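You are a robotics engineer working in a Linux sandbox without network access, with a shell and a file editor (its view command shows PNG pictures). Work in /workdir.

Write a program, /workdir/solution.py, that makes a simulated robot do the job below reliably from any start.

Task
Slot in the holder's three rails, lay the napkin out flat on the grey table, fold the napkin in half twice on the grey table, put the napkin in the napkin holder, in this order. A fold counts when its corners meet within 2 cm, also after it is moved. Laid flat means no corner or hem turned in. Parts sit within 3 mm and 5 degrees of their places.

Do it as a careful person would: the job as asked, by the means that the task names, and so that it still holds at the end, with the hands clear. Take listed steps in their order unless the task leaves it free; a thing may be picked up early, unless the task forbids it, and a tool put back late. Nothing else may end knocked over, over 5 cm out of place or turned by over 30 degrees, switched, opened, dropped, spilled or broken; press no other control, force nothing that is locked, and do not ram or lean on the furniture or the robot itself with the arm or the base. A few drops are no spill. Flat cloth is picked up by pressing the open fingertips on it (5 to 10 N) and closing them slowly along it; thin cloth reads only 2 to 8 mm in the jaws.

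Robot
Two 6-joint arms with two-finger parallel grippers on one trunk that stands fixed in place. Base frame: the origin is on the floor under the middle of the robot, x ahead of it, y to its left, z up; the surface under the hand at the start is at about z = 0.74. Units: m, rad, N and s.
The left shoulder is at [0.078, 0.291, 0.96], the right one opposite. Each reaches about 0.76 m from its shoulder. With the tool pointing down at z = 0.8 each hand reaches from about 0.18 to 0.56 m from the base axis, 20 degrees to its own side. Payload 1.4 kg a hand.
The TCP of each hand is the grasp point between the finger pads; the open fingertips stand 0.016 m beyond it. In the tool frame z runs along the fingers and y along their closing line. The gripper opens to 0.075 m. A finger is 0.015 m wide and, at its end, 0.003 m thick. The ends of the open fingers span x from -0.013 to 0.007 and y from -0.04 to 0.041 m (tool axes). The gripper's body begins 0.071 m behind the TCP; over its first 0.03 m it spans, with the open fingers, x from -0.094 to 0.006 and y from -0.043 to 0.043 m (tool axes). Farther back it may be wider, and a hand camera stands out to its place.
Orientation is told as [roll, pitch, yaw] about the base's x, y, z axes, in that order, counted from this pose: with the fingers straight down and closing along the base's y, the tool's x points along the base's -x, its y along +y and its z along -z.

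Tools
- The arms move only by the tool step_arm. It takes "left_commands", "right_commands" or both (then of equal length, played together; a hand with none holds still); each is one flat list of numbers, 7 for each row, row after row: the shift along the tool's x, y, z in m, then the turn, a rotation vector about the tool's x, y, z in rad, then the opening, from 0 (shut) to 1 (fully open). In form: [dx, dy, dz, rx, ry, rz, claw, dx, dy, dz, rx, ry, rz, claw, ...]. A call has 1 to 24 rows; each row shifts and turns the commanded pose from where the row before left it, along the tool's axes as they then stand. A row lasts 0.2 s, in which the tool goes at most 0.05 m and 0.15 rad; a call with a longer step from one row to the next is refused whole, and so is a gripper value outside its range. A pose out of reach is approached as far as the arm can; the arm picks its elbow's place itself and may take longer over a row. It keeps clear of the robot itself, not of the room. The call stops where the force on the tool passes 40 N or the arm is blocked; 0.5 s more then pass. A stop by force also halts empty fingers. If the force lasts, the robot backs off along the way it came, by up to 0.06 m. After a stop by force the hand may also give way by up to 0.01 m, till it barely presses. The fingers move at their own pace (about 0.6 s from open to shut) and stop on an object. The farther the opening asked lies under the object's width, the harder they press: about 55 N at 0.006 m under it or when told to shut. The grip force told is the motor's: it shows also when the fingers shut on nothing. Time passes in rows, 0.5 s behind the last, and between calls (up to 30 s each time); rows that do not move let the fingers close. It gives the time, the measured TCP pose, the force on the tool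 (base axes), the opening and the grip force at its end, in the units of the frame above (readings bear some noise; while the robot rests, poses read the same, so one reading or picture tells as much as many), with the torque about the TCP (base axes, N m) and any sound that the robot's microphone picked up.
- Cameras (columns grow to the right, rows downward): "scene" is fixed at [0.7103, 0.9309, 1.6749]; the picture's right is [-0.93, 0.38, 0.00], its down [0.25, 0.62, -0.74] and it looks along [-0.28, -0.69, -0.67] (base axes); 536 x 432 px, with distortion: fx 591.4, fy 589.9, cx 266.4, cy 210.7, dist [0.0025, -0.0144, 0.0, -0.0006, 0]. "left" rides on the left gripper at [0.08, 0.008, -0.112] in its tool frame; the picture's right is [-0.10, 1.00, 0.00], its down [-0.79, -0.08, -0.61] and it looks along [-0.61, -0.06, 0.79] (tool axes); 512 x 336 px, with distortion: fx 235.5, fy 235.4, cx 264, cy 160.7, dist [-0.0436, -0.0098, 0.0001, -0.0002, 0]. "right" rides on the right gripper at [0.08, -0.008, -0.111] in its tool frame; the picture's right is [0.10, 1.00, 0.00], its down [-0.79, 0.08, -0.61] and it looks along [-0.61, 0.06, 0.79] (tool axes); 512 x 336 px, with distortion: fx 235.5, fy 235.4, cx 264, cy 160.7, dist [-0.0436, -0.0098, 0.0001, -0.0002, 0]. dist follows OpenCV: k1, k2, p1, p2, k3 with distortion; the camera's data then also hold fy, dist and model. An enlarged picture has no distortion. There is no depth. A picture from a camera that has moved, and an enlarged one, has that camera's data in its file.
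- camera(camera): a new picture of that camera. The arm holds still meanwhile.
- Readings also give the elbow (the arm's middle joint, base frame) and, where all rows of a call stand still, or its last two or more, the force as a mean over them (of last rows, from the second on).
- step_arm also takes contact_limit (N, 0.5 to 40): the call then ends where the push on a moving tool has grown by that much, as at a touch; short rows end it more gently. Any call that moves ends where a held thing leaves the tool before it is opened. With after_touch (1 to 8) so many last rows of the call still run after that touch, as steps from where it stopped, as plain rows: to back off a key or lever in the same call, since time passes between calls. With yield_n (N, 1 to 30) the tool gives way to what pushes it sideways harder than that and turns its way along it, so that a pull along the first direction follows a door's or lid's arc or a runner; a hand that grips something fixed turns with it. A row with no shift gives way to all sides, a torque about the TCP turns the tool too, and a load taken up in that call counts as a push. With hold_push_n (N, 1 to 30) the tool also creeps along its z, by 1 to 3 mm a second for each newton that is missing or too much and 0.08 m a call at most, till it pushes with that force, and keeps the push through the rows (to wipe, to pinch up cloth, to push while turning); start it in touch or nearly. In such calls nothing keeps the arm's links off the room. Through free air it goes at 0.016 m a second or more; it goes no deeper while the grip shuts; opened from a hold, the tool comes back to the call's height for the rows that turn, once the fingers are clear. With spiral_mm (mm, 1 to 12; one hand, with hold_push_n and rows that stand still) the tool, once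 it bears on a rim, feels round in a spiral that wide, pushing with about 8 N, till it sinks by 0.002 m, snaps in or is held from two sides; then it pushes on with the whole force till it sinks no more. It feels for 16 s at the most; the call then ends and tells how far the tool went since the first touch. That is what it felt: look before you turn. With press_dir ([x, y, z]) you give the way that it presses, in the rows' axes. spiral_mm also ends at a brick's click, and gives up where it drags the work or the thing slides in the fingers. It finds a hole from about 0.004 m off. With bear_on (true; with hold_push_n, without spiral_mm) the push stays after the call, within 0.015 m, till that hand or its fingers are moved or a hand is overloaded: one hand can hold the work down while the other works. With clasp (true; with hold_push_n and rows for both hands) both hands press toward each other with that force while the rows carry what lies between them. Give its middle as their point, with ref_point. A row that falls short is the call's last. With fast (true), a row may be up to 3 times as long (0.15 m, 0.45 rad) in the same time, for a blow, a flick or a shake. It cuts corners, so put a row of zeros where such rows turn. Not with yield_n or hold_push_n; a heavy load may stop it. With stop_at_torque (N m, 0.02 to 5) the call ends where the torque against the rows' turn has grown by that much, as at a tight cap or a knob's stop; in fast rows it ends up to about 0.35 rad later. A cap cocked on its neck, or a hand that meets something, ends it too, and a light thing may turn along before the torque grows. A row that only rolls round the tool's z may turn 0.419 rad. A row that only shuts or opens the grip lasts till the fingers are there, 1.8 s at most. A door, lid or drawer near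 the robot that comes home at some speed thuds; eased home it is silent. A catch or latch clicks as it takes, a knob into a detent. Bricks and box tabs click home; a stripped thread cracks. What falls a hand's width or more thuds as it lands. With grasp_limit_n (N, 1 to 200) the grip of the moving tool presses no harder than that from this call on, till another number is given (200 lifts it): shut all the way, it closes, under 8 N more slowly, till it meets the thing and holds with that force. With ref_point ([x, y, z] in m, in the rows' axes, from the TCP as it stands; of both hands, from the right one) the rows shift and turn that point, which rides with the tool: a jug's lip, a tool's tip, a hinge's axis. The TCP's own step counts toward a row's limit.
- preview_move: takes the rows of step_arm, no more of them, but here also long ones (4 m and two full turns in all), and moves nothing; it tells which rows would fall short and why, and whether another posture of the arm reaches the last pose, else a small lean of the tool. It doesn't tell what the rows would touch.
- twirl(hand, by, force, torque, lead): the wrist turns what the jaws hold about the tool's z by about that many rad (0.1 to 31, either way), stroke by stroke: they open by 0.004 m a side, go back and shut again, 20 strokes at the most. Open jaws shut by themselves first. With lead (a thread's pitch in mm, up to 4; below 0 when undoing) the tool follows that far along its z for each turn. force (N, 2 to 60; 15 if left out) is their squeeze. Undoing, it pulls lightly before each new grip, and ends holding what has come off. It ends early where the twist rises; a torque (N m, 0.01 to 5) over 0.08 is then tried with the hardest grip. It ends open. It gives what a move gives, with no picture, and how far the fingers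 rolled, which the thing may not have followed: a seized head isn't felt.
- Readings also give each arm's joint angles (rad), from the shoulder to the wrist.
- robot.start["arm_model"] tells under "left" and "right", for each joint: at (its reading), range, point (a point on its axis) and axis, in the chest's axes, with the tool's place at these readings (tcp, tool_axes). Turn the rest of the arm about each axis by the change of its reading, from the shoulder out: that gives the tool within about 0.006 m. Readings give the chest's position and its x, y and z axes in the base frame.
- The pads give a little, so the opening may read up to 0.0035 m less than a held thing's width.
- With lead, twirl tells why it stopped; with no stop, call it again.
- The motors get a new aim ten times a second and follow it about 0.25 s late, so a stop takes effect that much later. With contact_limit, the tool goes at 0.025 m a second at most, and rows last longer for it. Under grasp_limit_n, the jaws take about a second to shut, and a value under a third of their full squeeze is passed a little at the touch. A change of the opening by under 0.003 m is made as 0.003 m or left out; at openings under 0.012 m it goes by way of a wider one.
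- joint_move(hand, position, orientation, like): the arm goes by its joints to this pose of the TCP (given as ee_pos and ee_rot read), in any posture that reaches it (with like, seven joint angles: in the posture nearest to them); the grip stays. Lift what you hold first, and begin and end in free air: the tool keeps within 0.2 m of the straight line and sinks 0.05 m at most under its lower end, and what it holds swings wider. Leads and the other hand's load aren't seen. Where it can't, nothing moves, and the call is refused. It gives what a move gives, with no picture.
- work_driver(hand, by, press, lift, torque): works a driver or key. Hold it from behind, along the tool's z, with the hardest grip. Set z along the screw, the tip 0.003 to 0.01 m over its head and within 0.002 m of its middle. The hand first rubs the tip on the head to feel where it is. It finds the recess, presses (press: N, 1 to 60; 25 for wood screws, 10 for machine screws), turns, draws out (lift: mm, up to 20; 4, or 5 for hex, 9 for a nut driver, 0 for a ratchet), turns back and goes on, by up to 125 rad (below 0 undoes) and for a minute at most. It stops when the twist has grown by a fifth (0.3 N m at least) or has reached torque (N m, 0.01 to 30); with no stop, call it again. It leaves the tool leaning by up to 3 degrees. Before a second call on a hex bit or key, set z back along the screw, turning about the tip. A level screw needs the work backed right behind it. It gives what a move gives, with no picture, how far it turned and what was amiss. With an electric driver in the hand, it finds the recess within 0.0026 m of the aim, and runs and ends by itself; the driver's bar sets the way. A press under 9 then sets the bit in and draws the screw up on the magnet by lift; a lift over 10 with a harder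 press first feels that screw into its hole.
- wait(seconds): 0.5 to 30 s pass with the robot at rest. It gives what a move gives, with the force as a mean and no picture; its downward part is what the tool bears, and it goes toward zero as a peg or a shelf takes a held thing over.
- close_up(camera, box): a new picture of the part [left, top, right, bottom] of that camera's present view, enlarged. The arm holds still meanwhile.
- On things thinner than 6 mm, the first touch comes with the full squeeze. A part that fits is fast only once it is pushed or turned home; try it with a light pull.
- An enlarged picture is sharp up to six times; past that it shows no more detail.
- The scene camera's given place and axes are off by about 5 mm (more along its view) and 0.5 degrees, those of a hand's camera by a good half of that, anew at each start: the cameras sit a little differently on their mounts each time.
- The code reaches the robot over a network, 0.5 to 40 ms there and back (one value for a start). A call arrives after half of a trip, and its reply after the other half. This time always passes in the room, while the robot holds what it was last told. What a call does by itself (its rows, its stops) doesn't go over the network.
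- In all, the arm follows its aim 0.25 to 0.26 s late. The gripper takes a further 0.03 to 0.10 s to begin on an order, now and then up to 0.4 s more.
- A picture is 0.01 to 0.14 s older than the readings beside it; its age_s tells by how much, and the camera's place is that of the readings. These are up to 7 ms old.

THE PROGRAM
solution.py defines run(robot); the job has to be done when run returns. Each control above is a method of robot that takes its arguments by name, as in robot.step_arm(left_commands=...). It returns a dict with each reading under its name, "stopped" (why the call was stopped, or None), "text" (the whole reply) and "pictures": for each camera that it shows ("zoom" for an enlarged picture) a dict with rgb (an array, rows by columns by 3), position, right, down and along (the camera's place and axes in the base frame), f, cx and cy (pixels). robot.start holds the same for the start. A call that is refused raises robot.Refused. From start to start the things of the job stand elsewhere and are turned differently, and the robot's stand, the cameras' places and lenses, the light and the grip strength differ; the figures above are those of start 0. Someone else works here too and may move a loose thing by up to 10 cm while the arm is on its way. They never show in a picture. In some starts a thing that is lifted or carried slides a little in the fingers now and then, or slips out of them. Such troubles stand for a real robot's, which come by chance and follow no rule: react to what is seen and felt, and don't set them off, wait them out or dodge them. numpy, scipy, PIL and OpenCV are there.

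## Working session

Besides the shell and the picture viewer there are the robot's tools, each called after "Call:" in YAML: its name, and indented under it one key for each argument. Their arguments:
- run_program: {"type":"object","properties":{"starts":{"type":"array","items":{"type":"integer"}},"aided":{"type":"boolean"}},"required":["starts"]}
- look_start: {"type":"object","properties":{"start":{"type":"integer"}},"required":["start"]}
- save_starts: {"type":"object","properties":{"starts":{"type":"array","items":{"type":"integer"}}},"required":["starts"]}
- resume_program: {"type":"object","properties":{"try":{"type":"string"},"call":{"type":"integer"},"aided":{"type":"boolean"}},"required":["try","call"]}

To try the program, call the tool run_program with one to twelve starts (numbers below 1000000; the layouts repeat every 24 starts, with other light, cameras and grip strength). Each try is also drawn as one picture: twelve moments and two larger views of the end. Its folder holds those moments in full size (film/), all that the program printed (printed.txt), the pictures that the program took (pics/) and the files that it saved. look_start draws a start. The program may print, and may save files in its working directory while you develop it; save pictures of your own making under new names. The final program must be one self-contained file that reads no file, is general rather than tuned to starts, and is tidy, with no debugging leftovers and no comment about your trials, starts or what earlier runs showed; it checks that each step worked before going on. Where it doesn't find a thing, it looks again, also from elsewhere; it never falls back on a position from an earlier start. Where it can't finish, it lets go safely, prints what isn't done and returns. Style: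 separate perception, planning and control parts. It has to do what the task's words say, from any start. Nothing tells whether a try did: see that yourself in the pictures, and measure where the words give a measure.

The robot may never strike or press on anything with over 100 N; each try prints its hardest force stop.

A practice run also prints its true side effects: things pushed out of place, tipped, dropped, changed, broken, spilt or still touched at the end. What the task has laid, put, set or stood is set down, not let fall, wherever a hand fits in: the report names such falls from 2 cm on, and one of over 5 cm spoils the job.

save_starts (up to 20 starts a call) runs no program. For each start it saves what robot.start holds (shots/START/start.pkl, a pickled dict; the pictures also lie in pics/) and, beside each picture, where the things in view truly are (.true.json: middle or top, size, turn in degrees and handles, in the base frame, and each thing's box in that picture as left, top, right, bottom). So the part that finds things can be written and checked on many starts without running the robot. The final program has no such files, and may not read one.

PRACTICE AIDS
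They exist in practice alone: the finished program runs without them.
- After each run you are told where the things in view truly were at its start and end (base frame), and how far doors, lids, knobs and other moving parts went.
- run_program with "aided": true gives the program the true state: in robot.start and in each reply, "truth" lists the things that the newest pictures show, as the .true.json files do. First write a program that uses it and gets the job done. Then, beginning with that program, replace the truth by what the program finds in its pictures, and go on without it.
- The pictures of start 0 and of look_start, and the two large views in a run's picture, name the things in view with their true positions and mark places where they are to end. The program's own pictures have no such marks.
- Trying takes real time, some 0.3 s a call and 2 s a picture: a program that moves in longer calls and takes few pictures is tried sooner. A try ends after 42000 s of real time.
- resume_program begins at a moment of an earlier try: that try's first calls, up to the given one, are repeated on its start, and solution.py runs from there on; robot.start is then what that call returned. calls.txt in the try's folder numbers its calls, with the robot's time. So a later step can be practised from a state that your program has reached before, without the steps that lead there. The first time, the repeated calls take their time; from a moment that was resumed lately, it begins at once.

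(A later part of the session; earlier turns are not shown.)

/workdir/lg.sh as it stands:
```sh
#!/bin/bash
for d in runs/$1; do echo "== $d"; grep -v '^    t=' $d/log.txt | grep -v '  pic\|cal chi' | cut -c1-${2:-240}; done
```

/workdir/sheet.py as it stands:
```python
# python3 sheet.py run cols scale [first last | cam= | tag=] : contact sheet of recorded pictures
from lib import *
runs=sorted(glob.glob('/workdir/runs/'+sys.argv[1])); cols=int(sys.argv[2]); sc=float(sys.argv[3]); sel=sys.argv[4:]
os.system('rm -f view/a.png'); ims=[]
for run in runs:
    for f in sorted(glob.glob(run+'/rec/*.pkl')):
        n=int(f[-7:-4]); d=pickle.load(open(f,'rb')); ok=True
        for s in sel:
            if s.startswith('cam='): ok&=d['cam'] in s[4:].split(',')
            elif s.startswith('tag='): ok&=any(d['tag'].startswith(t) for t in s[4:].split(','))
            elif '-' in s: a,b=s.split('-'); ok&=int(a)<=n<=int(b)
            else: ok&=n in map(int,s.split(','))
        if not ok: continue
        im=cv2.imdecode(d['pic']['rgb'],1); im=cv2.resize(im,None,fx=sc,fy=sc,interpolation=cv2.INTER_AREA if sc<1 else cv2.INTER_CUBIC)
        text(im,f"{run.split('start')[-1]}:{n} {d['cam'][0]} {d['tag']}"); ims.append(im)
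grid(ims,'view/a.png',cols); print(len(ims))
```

```bash
cd /workdir && ./lg.sh '032*' | head -60; python sheet.py 032_start24 4 0.8; cat parts/p78_fold.py parts/p72_cloth.py
```

```text
== runs/032_start24
NAPKIN flat open 0.98 top 0.756 [[241, 97, 743], [566, 93, 753], [576, -228, 749], [277, -232, 741]] sides [331. 325. 321. 299.]
  corner left -1 139 [-2.9  4.4  0. ]
  corner left 1 95 [ 0.4 -2.3  0. ]
  corner right -1 115 [13.9 -2.7  0. ]
  corner right 1 96 [-0.7 -0.3  0. ]
FOLD {'left': [0.404, 0.076, 0.74, -1.54, 0.0], 'right': [0.422, -0.222, 0.74, 1.61, 0.0]}
  slips {'left': np.float64(-0.3), 'right': np.float64(3.5)}
  slips {'left': np.float64(0.3), 'right': np.float64(-1.8)}
  pressed left [-1.1  1.4 -0.2] tilt -0.2
  pressed right [ 2.  -0.1 -1. ] tilt 0.4
  widths {'left': 0.0018, 'right': 0.0018} 0.056
NAPKIN pinched open 0.87 top 0.768 [[265, 104, 744], [548, 93, 753], [551, -231, 744], [276, -228, 741]] sides [332. 283. 324. 275.]
NAPKIN lifted open 0.14 top 0.919 [[609, -5, 756], [629, -48, 772], [484, -328, 777], [441, -289, 745]] sides [330.  50. 315.  66.]
NAPKIN laid open 0.49 top 0.767 [[583, 0, 741], [567, -20, 755], [412, -301, 752], [391, -246, 741]] sides [312.  29. 321.  60.]
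NAPKIN folded open 0.5 top 0.76 [[583, 0, 741], [567, -20, 755], [411, -301, 753], [391, -246, 741]] sides [312.  29. 321.  60.]
CHECKPOINT fold1 call 183
SHEET [ 0.4295 -0.126   0.74  ] 1.1054183416877676 [0.1707 0.0802] 0.012583761900049709
  corner left -1 163 [-15.4 -22.    0. ]
  corner left 1 127 [ 9.8 -5.1  0. ]
  corner right -1 104 [-5.9 11.7  0. ]
FOLD {'left': [0.385, -0.107, 0.74, -0.47, 0.6], 'right': [0.472, -0.154, 0.74, -0.47, 0.2]}
  slips {'left': np.float64(-5.6), 'right': np.float64(0.0)}
  slips {'left': np.float64(2.4), 'right': np.float64(-0.2)}
  pressed left [0.7 1.1 7.8] tilt -0.7
  pressed right [-1.1 -0.   1.3] tilt -0.2
  widths {'left': 0.0018, 'right': 0.0018} 0.056
NAPKIN pinched open 0.45 top 0.775 [[573, -4, 741], [554, -34, 754], [407, -278, 747], [394, -224, 741]] sides [284.  38. 285.  56.]
NAPKIN lifted open 0.15 top 0.919 [[537, -2, 741], [562, -166, 754], [503, -179, 752], [481, -23, 741]] sides [ 60. 166.  60. 158.]
NAPKIN laid open 0.28 top 0.798 [[537, -3, 741], [503, -188, 753], [500, -187, 741], [464, -18, 741]] sides [ 75. 188.  12. 173.]
  ROUTE gap 0.029 [['right'], ['left']]
NAPKIN folded open 0.29 top 0.796 [[537, -3, 741], [504, -189, 753], [502, -188, 741], [464, -18, 741]] sides [ 75. 189.  12. 174.]
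CHECKPOINT fold2 call 219
SHEET [ 0.4309 -0.0961  0.74  ] -0.03139338306926365 [0.0833 0.0993] 0.03463233848146155
29


class Folder:
    """Folds the napkin in half: pinches up its middle line, lifts that, and lays both halves down behind it."""

    OPENING, INSET, TILT = 0.056, 0.018, 0.6
    HALF = NAPKIN_SIDE / 2 - 0.001

    def __init__(self, bench):
        self.bench, self.rig, self.hands = bench, bench.rig, ClothHands(bench)

    def find_middle(self, arm, sheet, pose):
        """Where the middle line lies for this arm: it looks at the corners on its side, with the hand standing as in pose.

        The sheet's x runs across the middle line. Gives None if it sees neither corner."""
        side, found = np.sign((sheet.frame.inverse() @ pose.p)[1]), []
        for end in (-1, 1):
            hovers = (pose.shifted(end * run * sheet.frame.R[:, 0] + 0.06 * UP) for run in (0.15, 0.12, 0.09))
            hover = next((hover for hover in hovers if can_pinch(arm, hover, self.bench.holder)), None)
            if hover is not None:
                self.bench.travel({arm: hover}, JAW_TRAVEL)
                points = sheet.outline_in(Sight(self.rig.look(arm.name)))
                points = points[np.linalg.norm(points - sheet.at(end, side), axis=1) < 0.1]
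                if len(points) > 70:
                    found.append(sheet.fitted(points, 1e-4).at(end, side) - end * self.HALF * sheet.frame.R[:, 0])
                log('  corner', arm.name, end, len(points), ((found[-1] - sheet.at(0, side)) @ sheet.frame.R * 1000).round(1) if found else '')  #DEV
        return np.mean(found, axis=0) - side * self.INSET * sheet.frame.R[:, 1] if found else None

    def lay(self, arms, crease):
        """Lifts the pinched line till the hems leave the table, and draws it down to the pose crease, whose x points at the hems."""
        rig = self.rig
        line = flat_pose(np.mean([arm.tip for arm in arms], axis=0), heading(rig.left.tip - rig.right.tip) - np.pi / 2)
        holds = {arm: line.inverse() @ arm.pose for arm in arms}

        def station(back, height, tilt):
            return crease @ Pose([back, 0.0, height], rot([0.0, -tilt * self.TILT, 0.0]))

        def legs(frames):
            return [{arm: Way(frame @ hold) for arm, hold in holds.items()} for frame in frames]

        high, top = line.shifted(0.15 * UP), station(0.19, 0.16, 0.6)
        rig.move(*legs([high] + [high.toward(top, part) for part in (0.25, 0.5, 0.75, 1.0)]), speed=0.02)
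        peep(rig, 'lifted', []); napkin_truth('lifted')  #DEV
        rig.move(*legs([station(0.105, 0.085, 0.7), station(0.04, 0.025, 1.0), station(0.025, 0.012, 1.0)]), speed=0.015, settle=0.003)
        peep(rig, 'laid', []); napkin_truth('laid'); peep(rig, 'laid', arms)  #DEV
        rig.move({arm: Way(opening=0.018) for arm in arms},
                 *legs([station(0.021, 0.012, 1.0), station(-0.01, 0.022, 1.0), station(-0.02, 0.08, 0.6)]), speed=0.012)

    def fold(self, sheet, crease):
        """Folds the sheet across its x, so that the crease lies at this pose."""
        rig, holder = self.rig, self.bench.holder
        ends = sorted((sheet.at(0, side * (1 - self.INSET / sheet.half[1])) for side in (-1, 1)), key=lambda end: end[0] - end[1])
        poses = plan_line(dict(zip((rig.left, rig.right), ends)), holder)
        if poses is None:
            return log('FOLD no plan')
        DEV['tag'] = 'corner'  #DEV
        middles = {}
        for arm, pose in poses.items():
            self.bench.rest([rig.other(arm)])
            middles[arm] = self.find_middle(arm, sheet, pose)
        poses = {arm: tip_pose(middles[arm], pose.R) for arm, pose in poses.items()}
        log('FOLD', {a.name: (p @ FINGERTIP).round(3).tolist() + [round(tool_yaw(p), 2), round(float(np.arccos(-p.R[2, 2])), 2)] for a, p in poses.items()})  #DEV
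        self.bench.travel({arm: backed_off(pose) for arm, pose in poses.items()}, self.OPENING)
        empty = self.hands.pinch(poses, self.OPENING, within=0.0025)
        napkin_truth('pinched')  #DEV
        self.lay(list(poses), crease)


# =============================================================================
# The job: handling cloth
# =============================================================================

def tilted(pose, angle):
    """The pose with one finger lowered and the other raised."""
    return pose.turned(angle * unit(np.cross(pose.R[:, 1], UP)), pose @ FINGERTIP)


class ClothHands:
    """Pinches, lifts and lays the napkin."""

    PRESS = 8.0
    HOLDS = 0.0006

    def __init__(self, bench):
        self.bench, self.rig = bench, bench.rig

    def holding(self):
        return [arm for arm in self.bench.arms if arm.opening == 0 and arm.width > self.HOLDS]

    def touch_down(self, poses):
        """Lowers the fingertips from just over the table onto it. Gives the poses at the height where they stand."""
        for depth in (0.006, 0.014):
            down = {arm: Way(pose.shifted(-depth * UP)) for arm, pose in poses.items()
                    if depth < 0.01 or arm.miss[2] > -0.003}
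            if down and not self.rig.move(down, speed=0.006, free=False):
                break
        for arm in poses:
            arm.stay()
        return {arm: tip_pose(arm.tip, pose.R) for arm, pose in poses.items()}

    def pinch(self, poses, opening, on_table=(), within=np.inf):
        """Presses the open fingertips on the cloth, rocks them till both bear, and shuts them. Gives the arms that hold none."""
        rig = self.rig
        if not rig.move({arm: Way(pose.shifted(0.015 * UP), opening) for arm, pose in poses.items()}, speed=0.025, settle=0.002):
            self.withdraw(poses)
            return list(poses)
        standing = self.touch_down(poses)
        slips = {arm: at_height(standing[arm].p - pose.p, 0.0) for arm, pose in poses.items()}
        log('  slips', {a.name: (s @ poses[a].R[:, 1] * 1000).round(1) for a, s in slips.items()})  #DEV
        if any(abs(slips[arm] @ pose.R[:, 1]) > within for arm, pose in poses.items()):
            rig.move({arm: Way(arm.goal.shifted(0.012 * UP)) for arm in poses}, speed=0.012)
            rig.move({arm: Way(pose.shifted(0.015 * UP - slips[arm])) for arm, pose in poses.items()}, speed=0.025, settle=0.002)
            standing = self.touch_down({arm: pose.shifted(-slips[arm]) for arm, pose in poses.items()})
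            log('  slips', {a.name: ((standing[a].p - p.p) @ p.R[:, 1] * 1000).round(1) for a, p in poses.items()})  #DEV
        rig.move(*[{arm: Way(tilted(pose, 0.01 * part), push=-self.PRESS * UP) for arm, pose in standing.items()}
                   for part in (1.0, 1.1, -1.0, -1.1, 0.0, 0.1)], speed=0.05, free=False)
        for arm in poses:
            log('  pressed', arm.name, ((arm.tip - poses[arm] @ FINGERTIP) * 1000).round(1), 'tilt %.1f' % np.degrees(arm.pose.R[2, 1]))  #DEV
            if arm in on_table:
                self.bench.calibration.add_touch(arm, TABLE_Z + 0.001)
            arm.stay()
        peep(rig, 'low', poses)  #DEV
        for _ in range(2):
            if rig.move({arm: Way(opening=0.0, push=-0.9 * self.PRESS * UP) for arm in poses},
                        *[{arm: Way(push=-part * self.PRESS * UP) for arm in poses} for part in (0.85, 0.8)],
                        speed=0.009, free=False):
                break
        rig.move({arm: Way(arm.goal.shifted(0.012 * UP)) for arm in poses}, speed=0.012)
        peep(rig, 'shut', poses)  #DEV
        log('  widths', {a.name: a.width for a in poses}, opening)  #DEV
        return [arm for arm in poses if arm not in self.holding()]

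    def withdraw(self, arms):
        for arm in arms:
            arm.stay()
        self.rig.move({arm: Way(arm.goal.shifted(0.015 * UP)) for arm in arms},
                      {arm: Way(backed_off(arm.goal.shifted(0.04 * UP), 0.04)) for arm in arms}, speed=0.025)

    def let_go(self, arms, opening=0.04):
        self.rig.move({arm: Way(arm.goal.shifted(0.001 * UP), opening) for arm in arms},
                      *[{arm: Way(arm.goal.shifted(rise * UP)) for arm in arms} for rise in (0.002, 0.004)], speed=0.025)
        self.withdraw(arms)

    def draw_out(self, poses, ways, opening):
        """Sets the fingertips down at these leaning poses and opens them, while each leading finger draws the cloth along its way."""
        standing, legs = self.touch_down(poses), []
        peep(self.rig, 'laid', poses)  #DEV
        for part in np.linspace(0.0, 1.0, 7):
            width = min(2 * part, 1.0) * opening
            legs.append({arm: Way(pose.shifted(part * ways[arm] - width / 2 * pose.R[:, 1] * np.sign(pose.R[:, 1] @ ways[arm])),
                                  width if part else None, -4.0 * UP) for arm, pose in standing.items()})
        self.rig.move(*legs, speed=0.012, free=False)
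        peep(self.rig, 'smoothed', poses)  #DEV
        self.withdraw(poses)

    @staticmethod
    def abreast(yaws, middle, across, span, tilt=0.0):
        """The leg that holds the hands so far apart about a middle; across points to the left hand.

        tilt leans the fingers away from the robot."""
        lean = np.clip(4 * (0.28 - span), 0.0, 0.6)
        return {arm: Way(tip_pose(middle + arm.side * span / 2 * across, rot(-tilt * across) @ carry_pose(middle, yaw, lean).R))
                for arm, yaw in yaws.items()}

    def stretch(self, yaws, middle, across, span, most):
        """Draws the hands apart till the cloth between them is taut. Gives that span."""
        left, right = self.rig.left, self.rig.right
        reached = (left.tip - right.tip) @ across
        while span < most and len(self.holding()) == 2:
            span, before = span + 0.015, reached
            self.rig.move(self.abreast(yaws, middle, across, span), speed=0.015, free=False)
            reached = (left.tip - right.tip) @ across
            log(f'  stretch {span:.3f} reached {reached:.3f}', left.width, right.width)  #DEV
            if reached < span - 0.014 or reached < min(span - 0.006, before + 0.008):
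                return reached - 0.004
        return span
```

View /workdir/view/a.png

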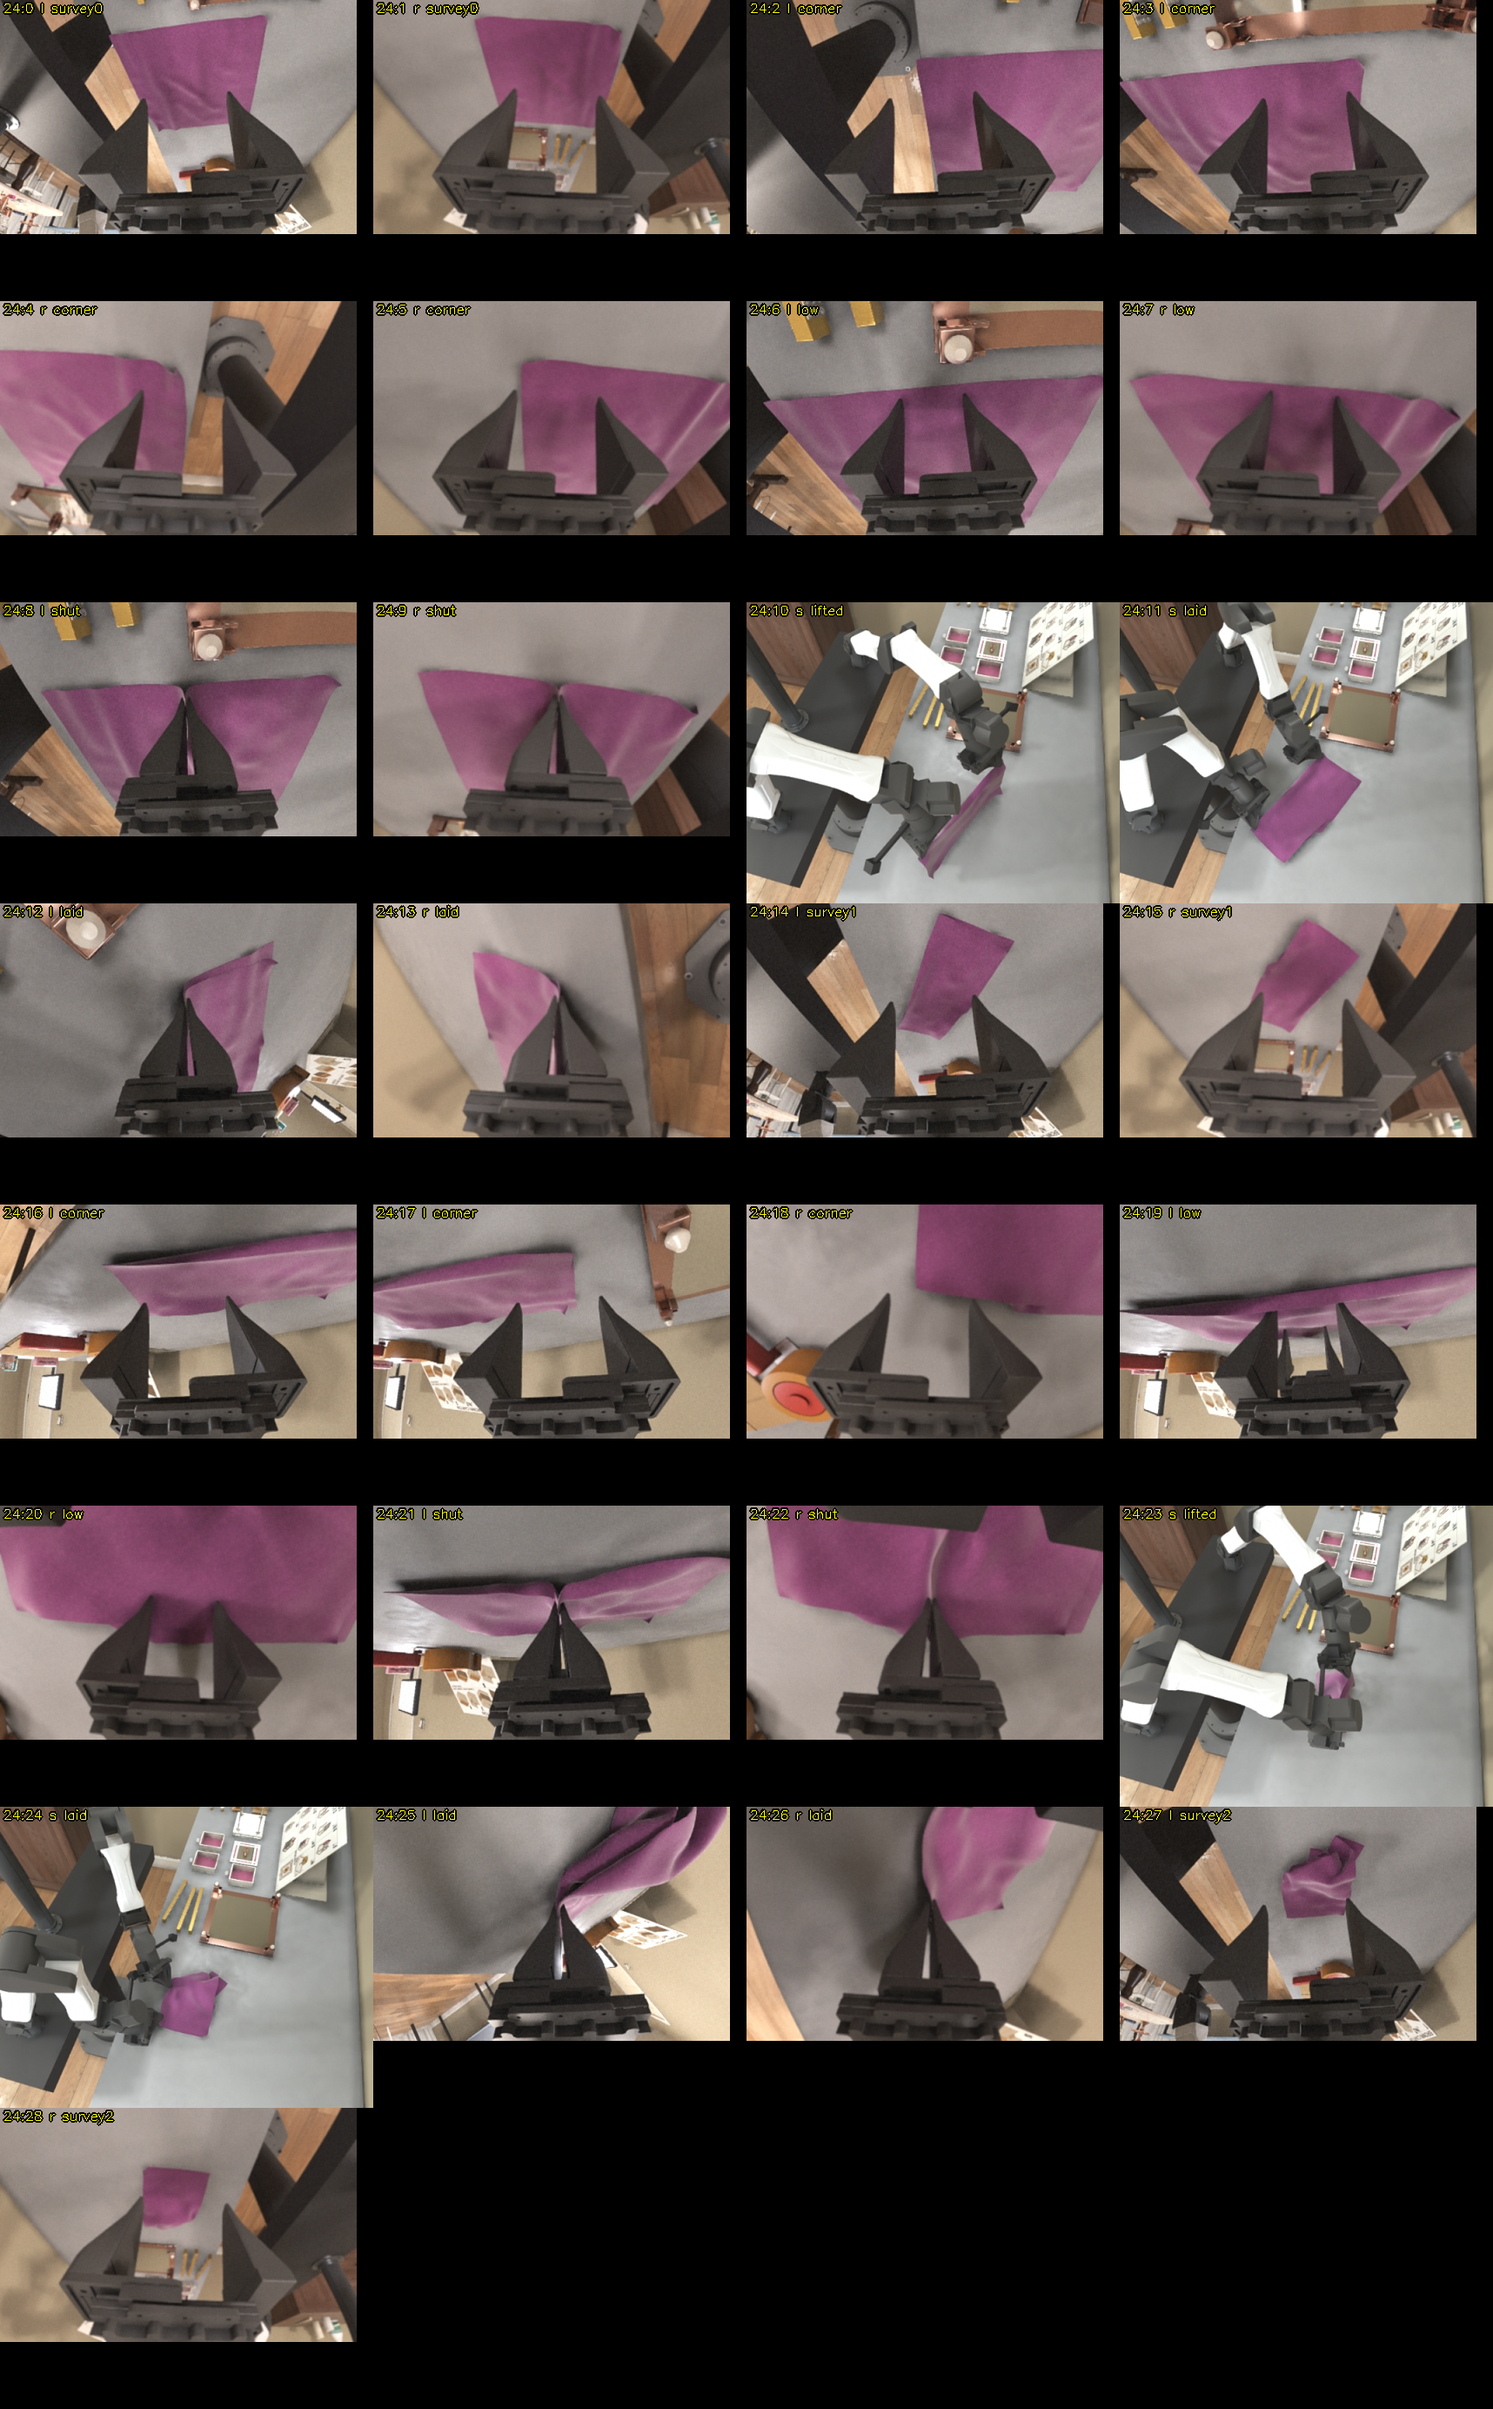

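```bash
cd /workdir && ./lg.sh '029*' | head -30; ./lg.sh '028*' | head -40
```

```text
== runs/029_start24
NAPKIN flat open 0.49 top 0.76 [[471, 95, 741], [463, 85, 757], [459, -229, 743], [429, -222, 741]] sides [320.  20. 314.  31.]
SHEET [ 0.3782 -0.072   0.74  ] 1.5461241727510935 [0.166  0.0806] [8. 1. 1. 3. 1. 1. 0. 3. 1. 1. 1. 2. 3. 1. 0. 1. 4. 0. 0. 1. 5. 1. 0. 1. 2. 1. 0. 0. 1. 1. 0. 1. 1. 1. 1. 1. 2. 1. 0. 1. 1. 1. 0. 3. 1. 0. 1. 5.]
  pressed left [ 4.4 -6.1  1.4] tilt -0.3
  widths {'left': 0.0018} 0.056
EMPTY []
NAPKIN pinched open 0.41 top 0.797 [[479, 67, 741], [470, 54, 756], [470, -200, 741], [430, -207, 741]] sides [278.  22. 254.  41.]
CHECKPOINT pinched call 190
NAPKIN lifted open 0.11 top 0.937 [[462, -24, 760], [438, -25, 778], [480, -67, 785], [460, -82, 760]] sides [58. 30. 60. 35.]
NAPKIN laid open 0.25 top 0.774 [[513, -112, 742], [465, -63, 749], [532, -82, 747], [494, -112, 759]] sides [25. 69. 70. 50.]
NAPKIN folded open 0.26 top 0.773 [[512, -113, 741], [465, -64, 750], [532, -83, 746], [494, -113, 758]] sides [25. 68. 70. 50.]
CHECKPOINT fold2 call 200
SHEET [ 0.431  -0.0363  0.74  ] 0.1989464083356516 [0.0852 0.084 ] [14. 13.  3.  3.  9.  4.  5.  0.  1.  2.  1.  1.  2.  0.  1.  1.  1.  1.  0.  1.  2.  1.  1.  0.  1.  0.  1.  1.  2.  0.  0.  2.  3.  1.  1.  2.  6.  2.  2.  0. 10.  1.  0. 
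  6.]
== runs/028_start24
NAPKIN flat open 0.98 top 0.756 [[241, 97, 743], [566, 93, 753], [576, -228, 749], [277, -232, 741]] sides [331. 325. 321. 299.]
SHEET [ 0.4102 -0.0728  0.74  ] 0.036039618514630556 [0.1632 0.1656] [24.  7.  8.  4.  2.  2.  2.  2.  0.  1.  2.  0.  1.  1.  1.  1.  1.  0.  1.  1.  0.  1.  0.  1.  1.  1.  1.  2.  0.  1.  0.  1.  0.  0.  0.  0.  0.  1.  1.  2.  1.  1.  1
 13.]
  corner left 128 [569.8  96.2 740. ] [ 2.5 -2.3  0. ]
  corner right 128 [ 577.6 -234.1  740. ] [-1.6 -1.6  0. ]
  corner left 139 [237.2  90.8 740. ] [-3.9  4.   0. ]
  corner right 117 [ 264.  -245.3  740. ] [10.9 -1.1  0. ]
  pressed left [-0.5 -0.  -0. ] tilt -0.2
  pressed right [-3.3 -0.  -1.1] tilt 0.1
  widths {'left': 0.0018, 'right': 0.0022} 0.056
EMPTY []
NAPKIN pinched open 0.87 top 0.768 [[262, 100, 744], [547, 94, 753], [559, -228, 744], [279, -233, 741]] sides [333. 285. 322. 280.]
CHECKPOINT pinched call 163
NAPKIN lifted open 0.09 top 0.917 [[402, 102, 750], [439, 89, 764], [439, -226, 754], [423, -228, 762]] sides [331.  42. 315.  18.]
NAPKIN laid open 0.47 top 0.768 [[471, 95, 741], [463, 85, 757], [458, -229, 743], [429, -222, 741]] sides [320.  20. 314.  30.]
NAPKIN folded open 0.49 top 0.76 [[471, 95, 741], [463, 85, 757], [459, -229, 743], [429, -222, 741]] sides [320.  20. 314.  31.]
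CHECKPOINT fold1 call 175
SHEET [ 0.3788 -0.072   0.74  ] 1.5431642625963338 [0.1661 0.0807] [8. 0. 1. 3. 1. 1. 1. 3. 1. 1. 1. 3. 2. 1. 1. 2. 4. 1. 0. 1. 4. 1. 1. 1. 2. 1. 0. 1. 1. 1. 0. 0. 1. 1. 1. 1. 1. 1. 0. 1. 1. 1. 1. 3. 2. 1. 1. 5.]
```

```bash
cd /workdir && python sheet.py 032_start24 3 1.2 18-26
```

```text
9
```

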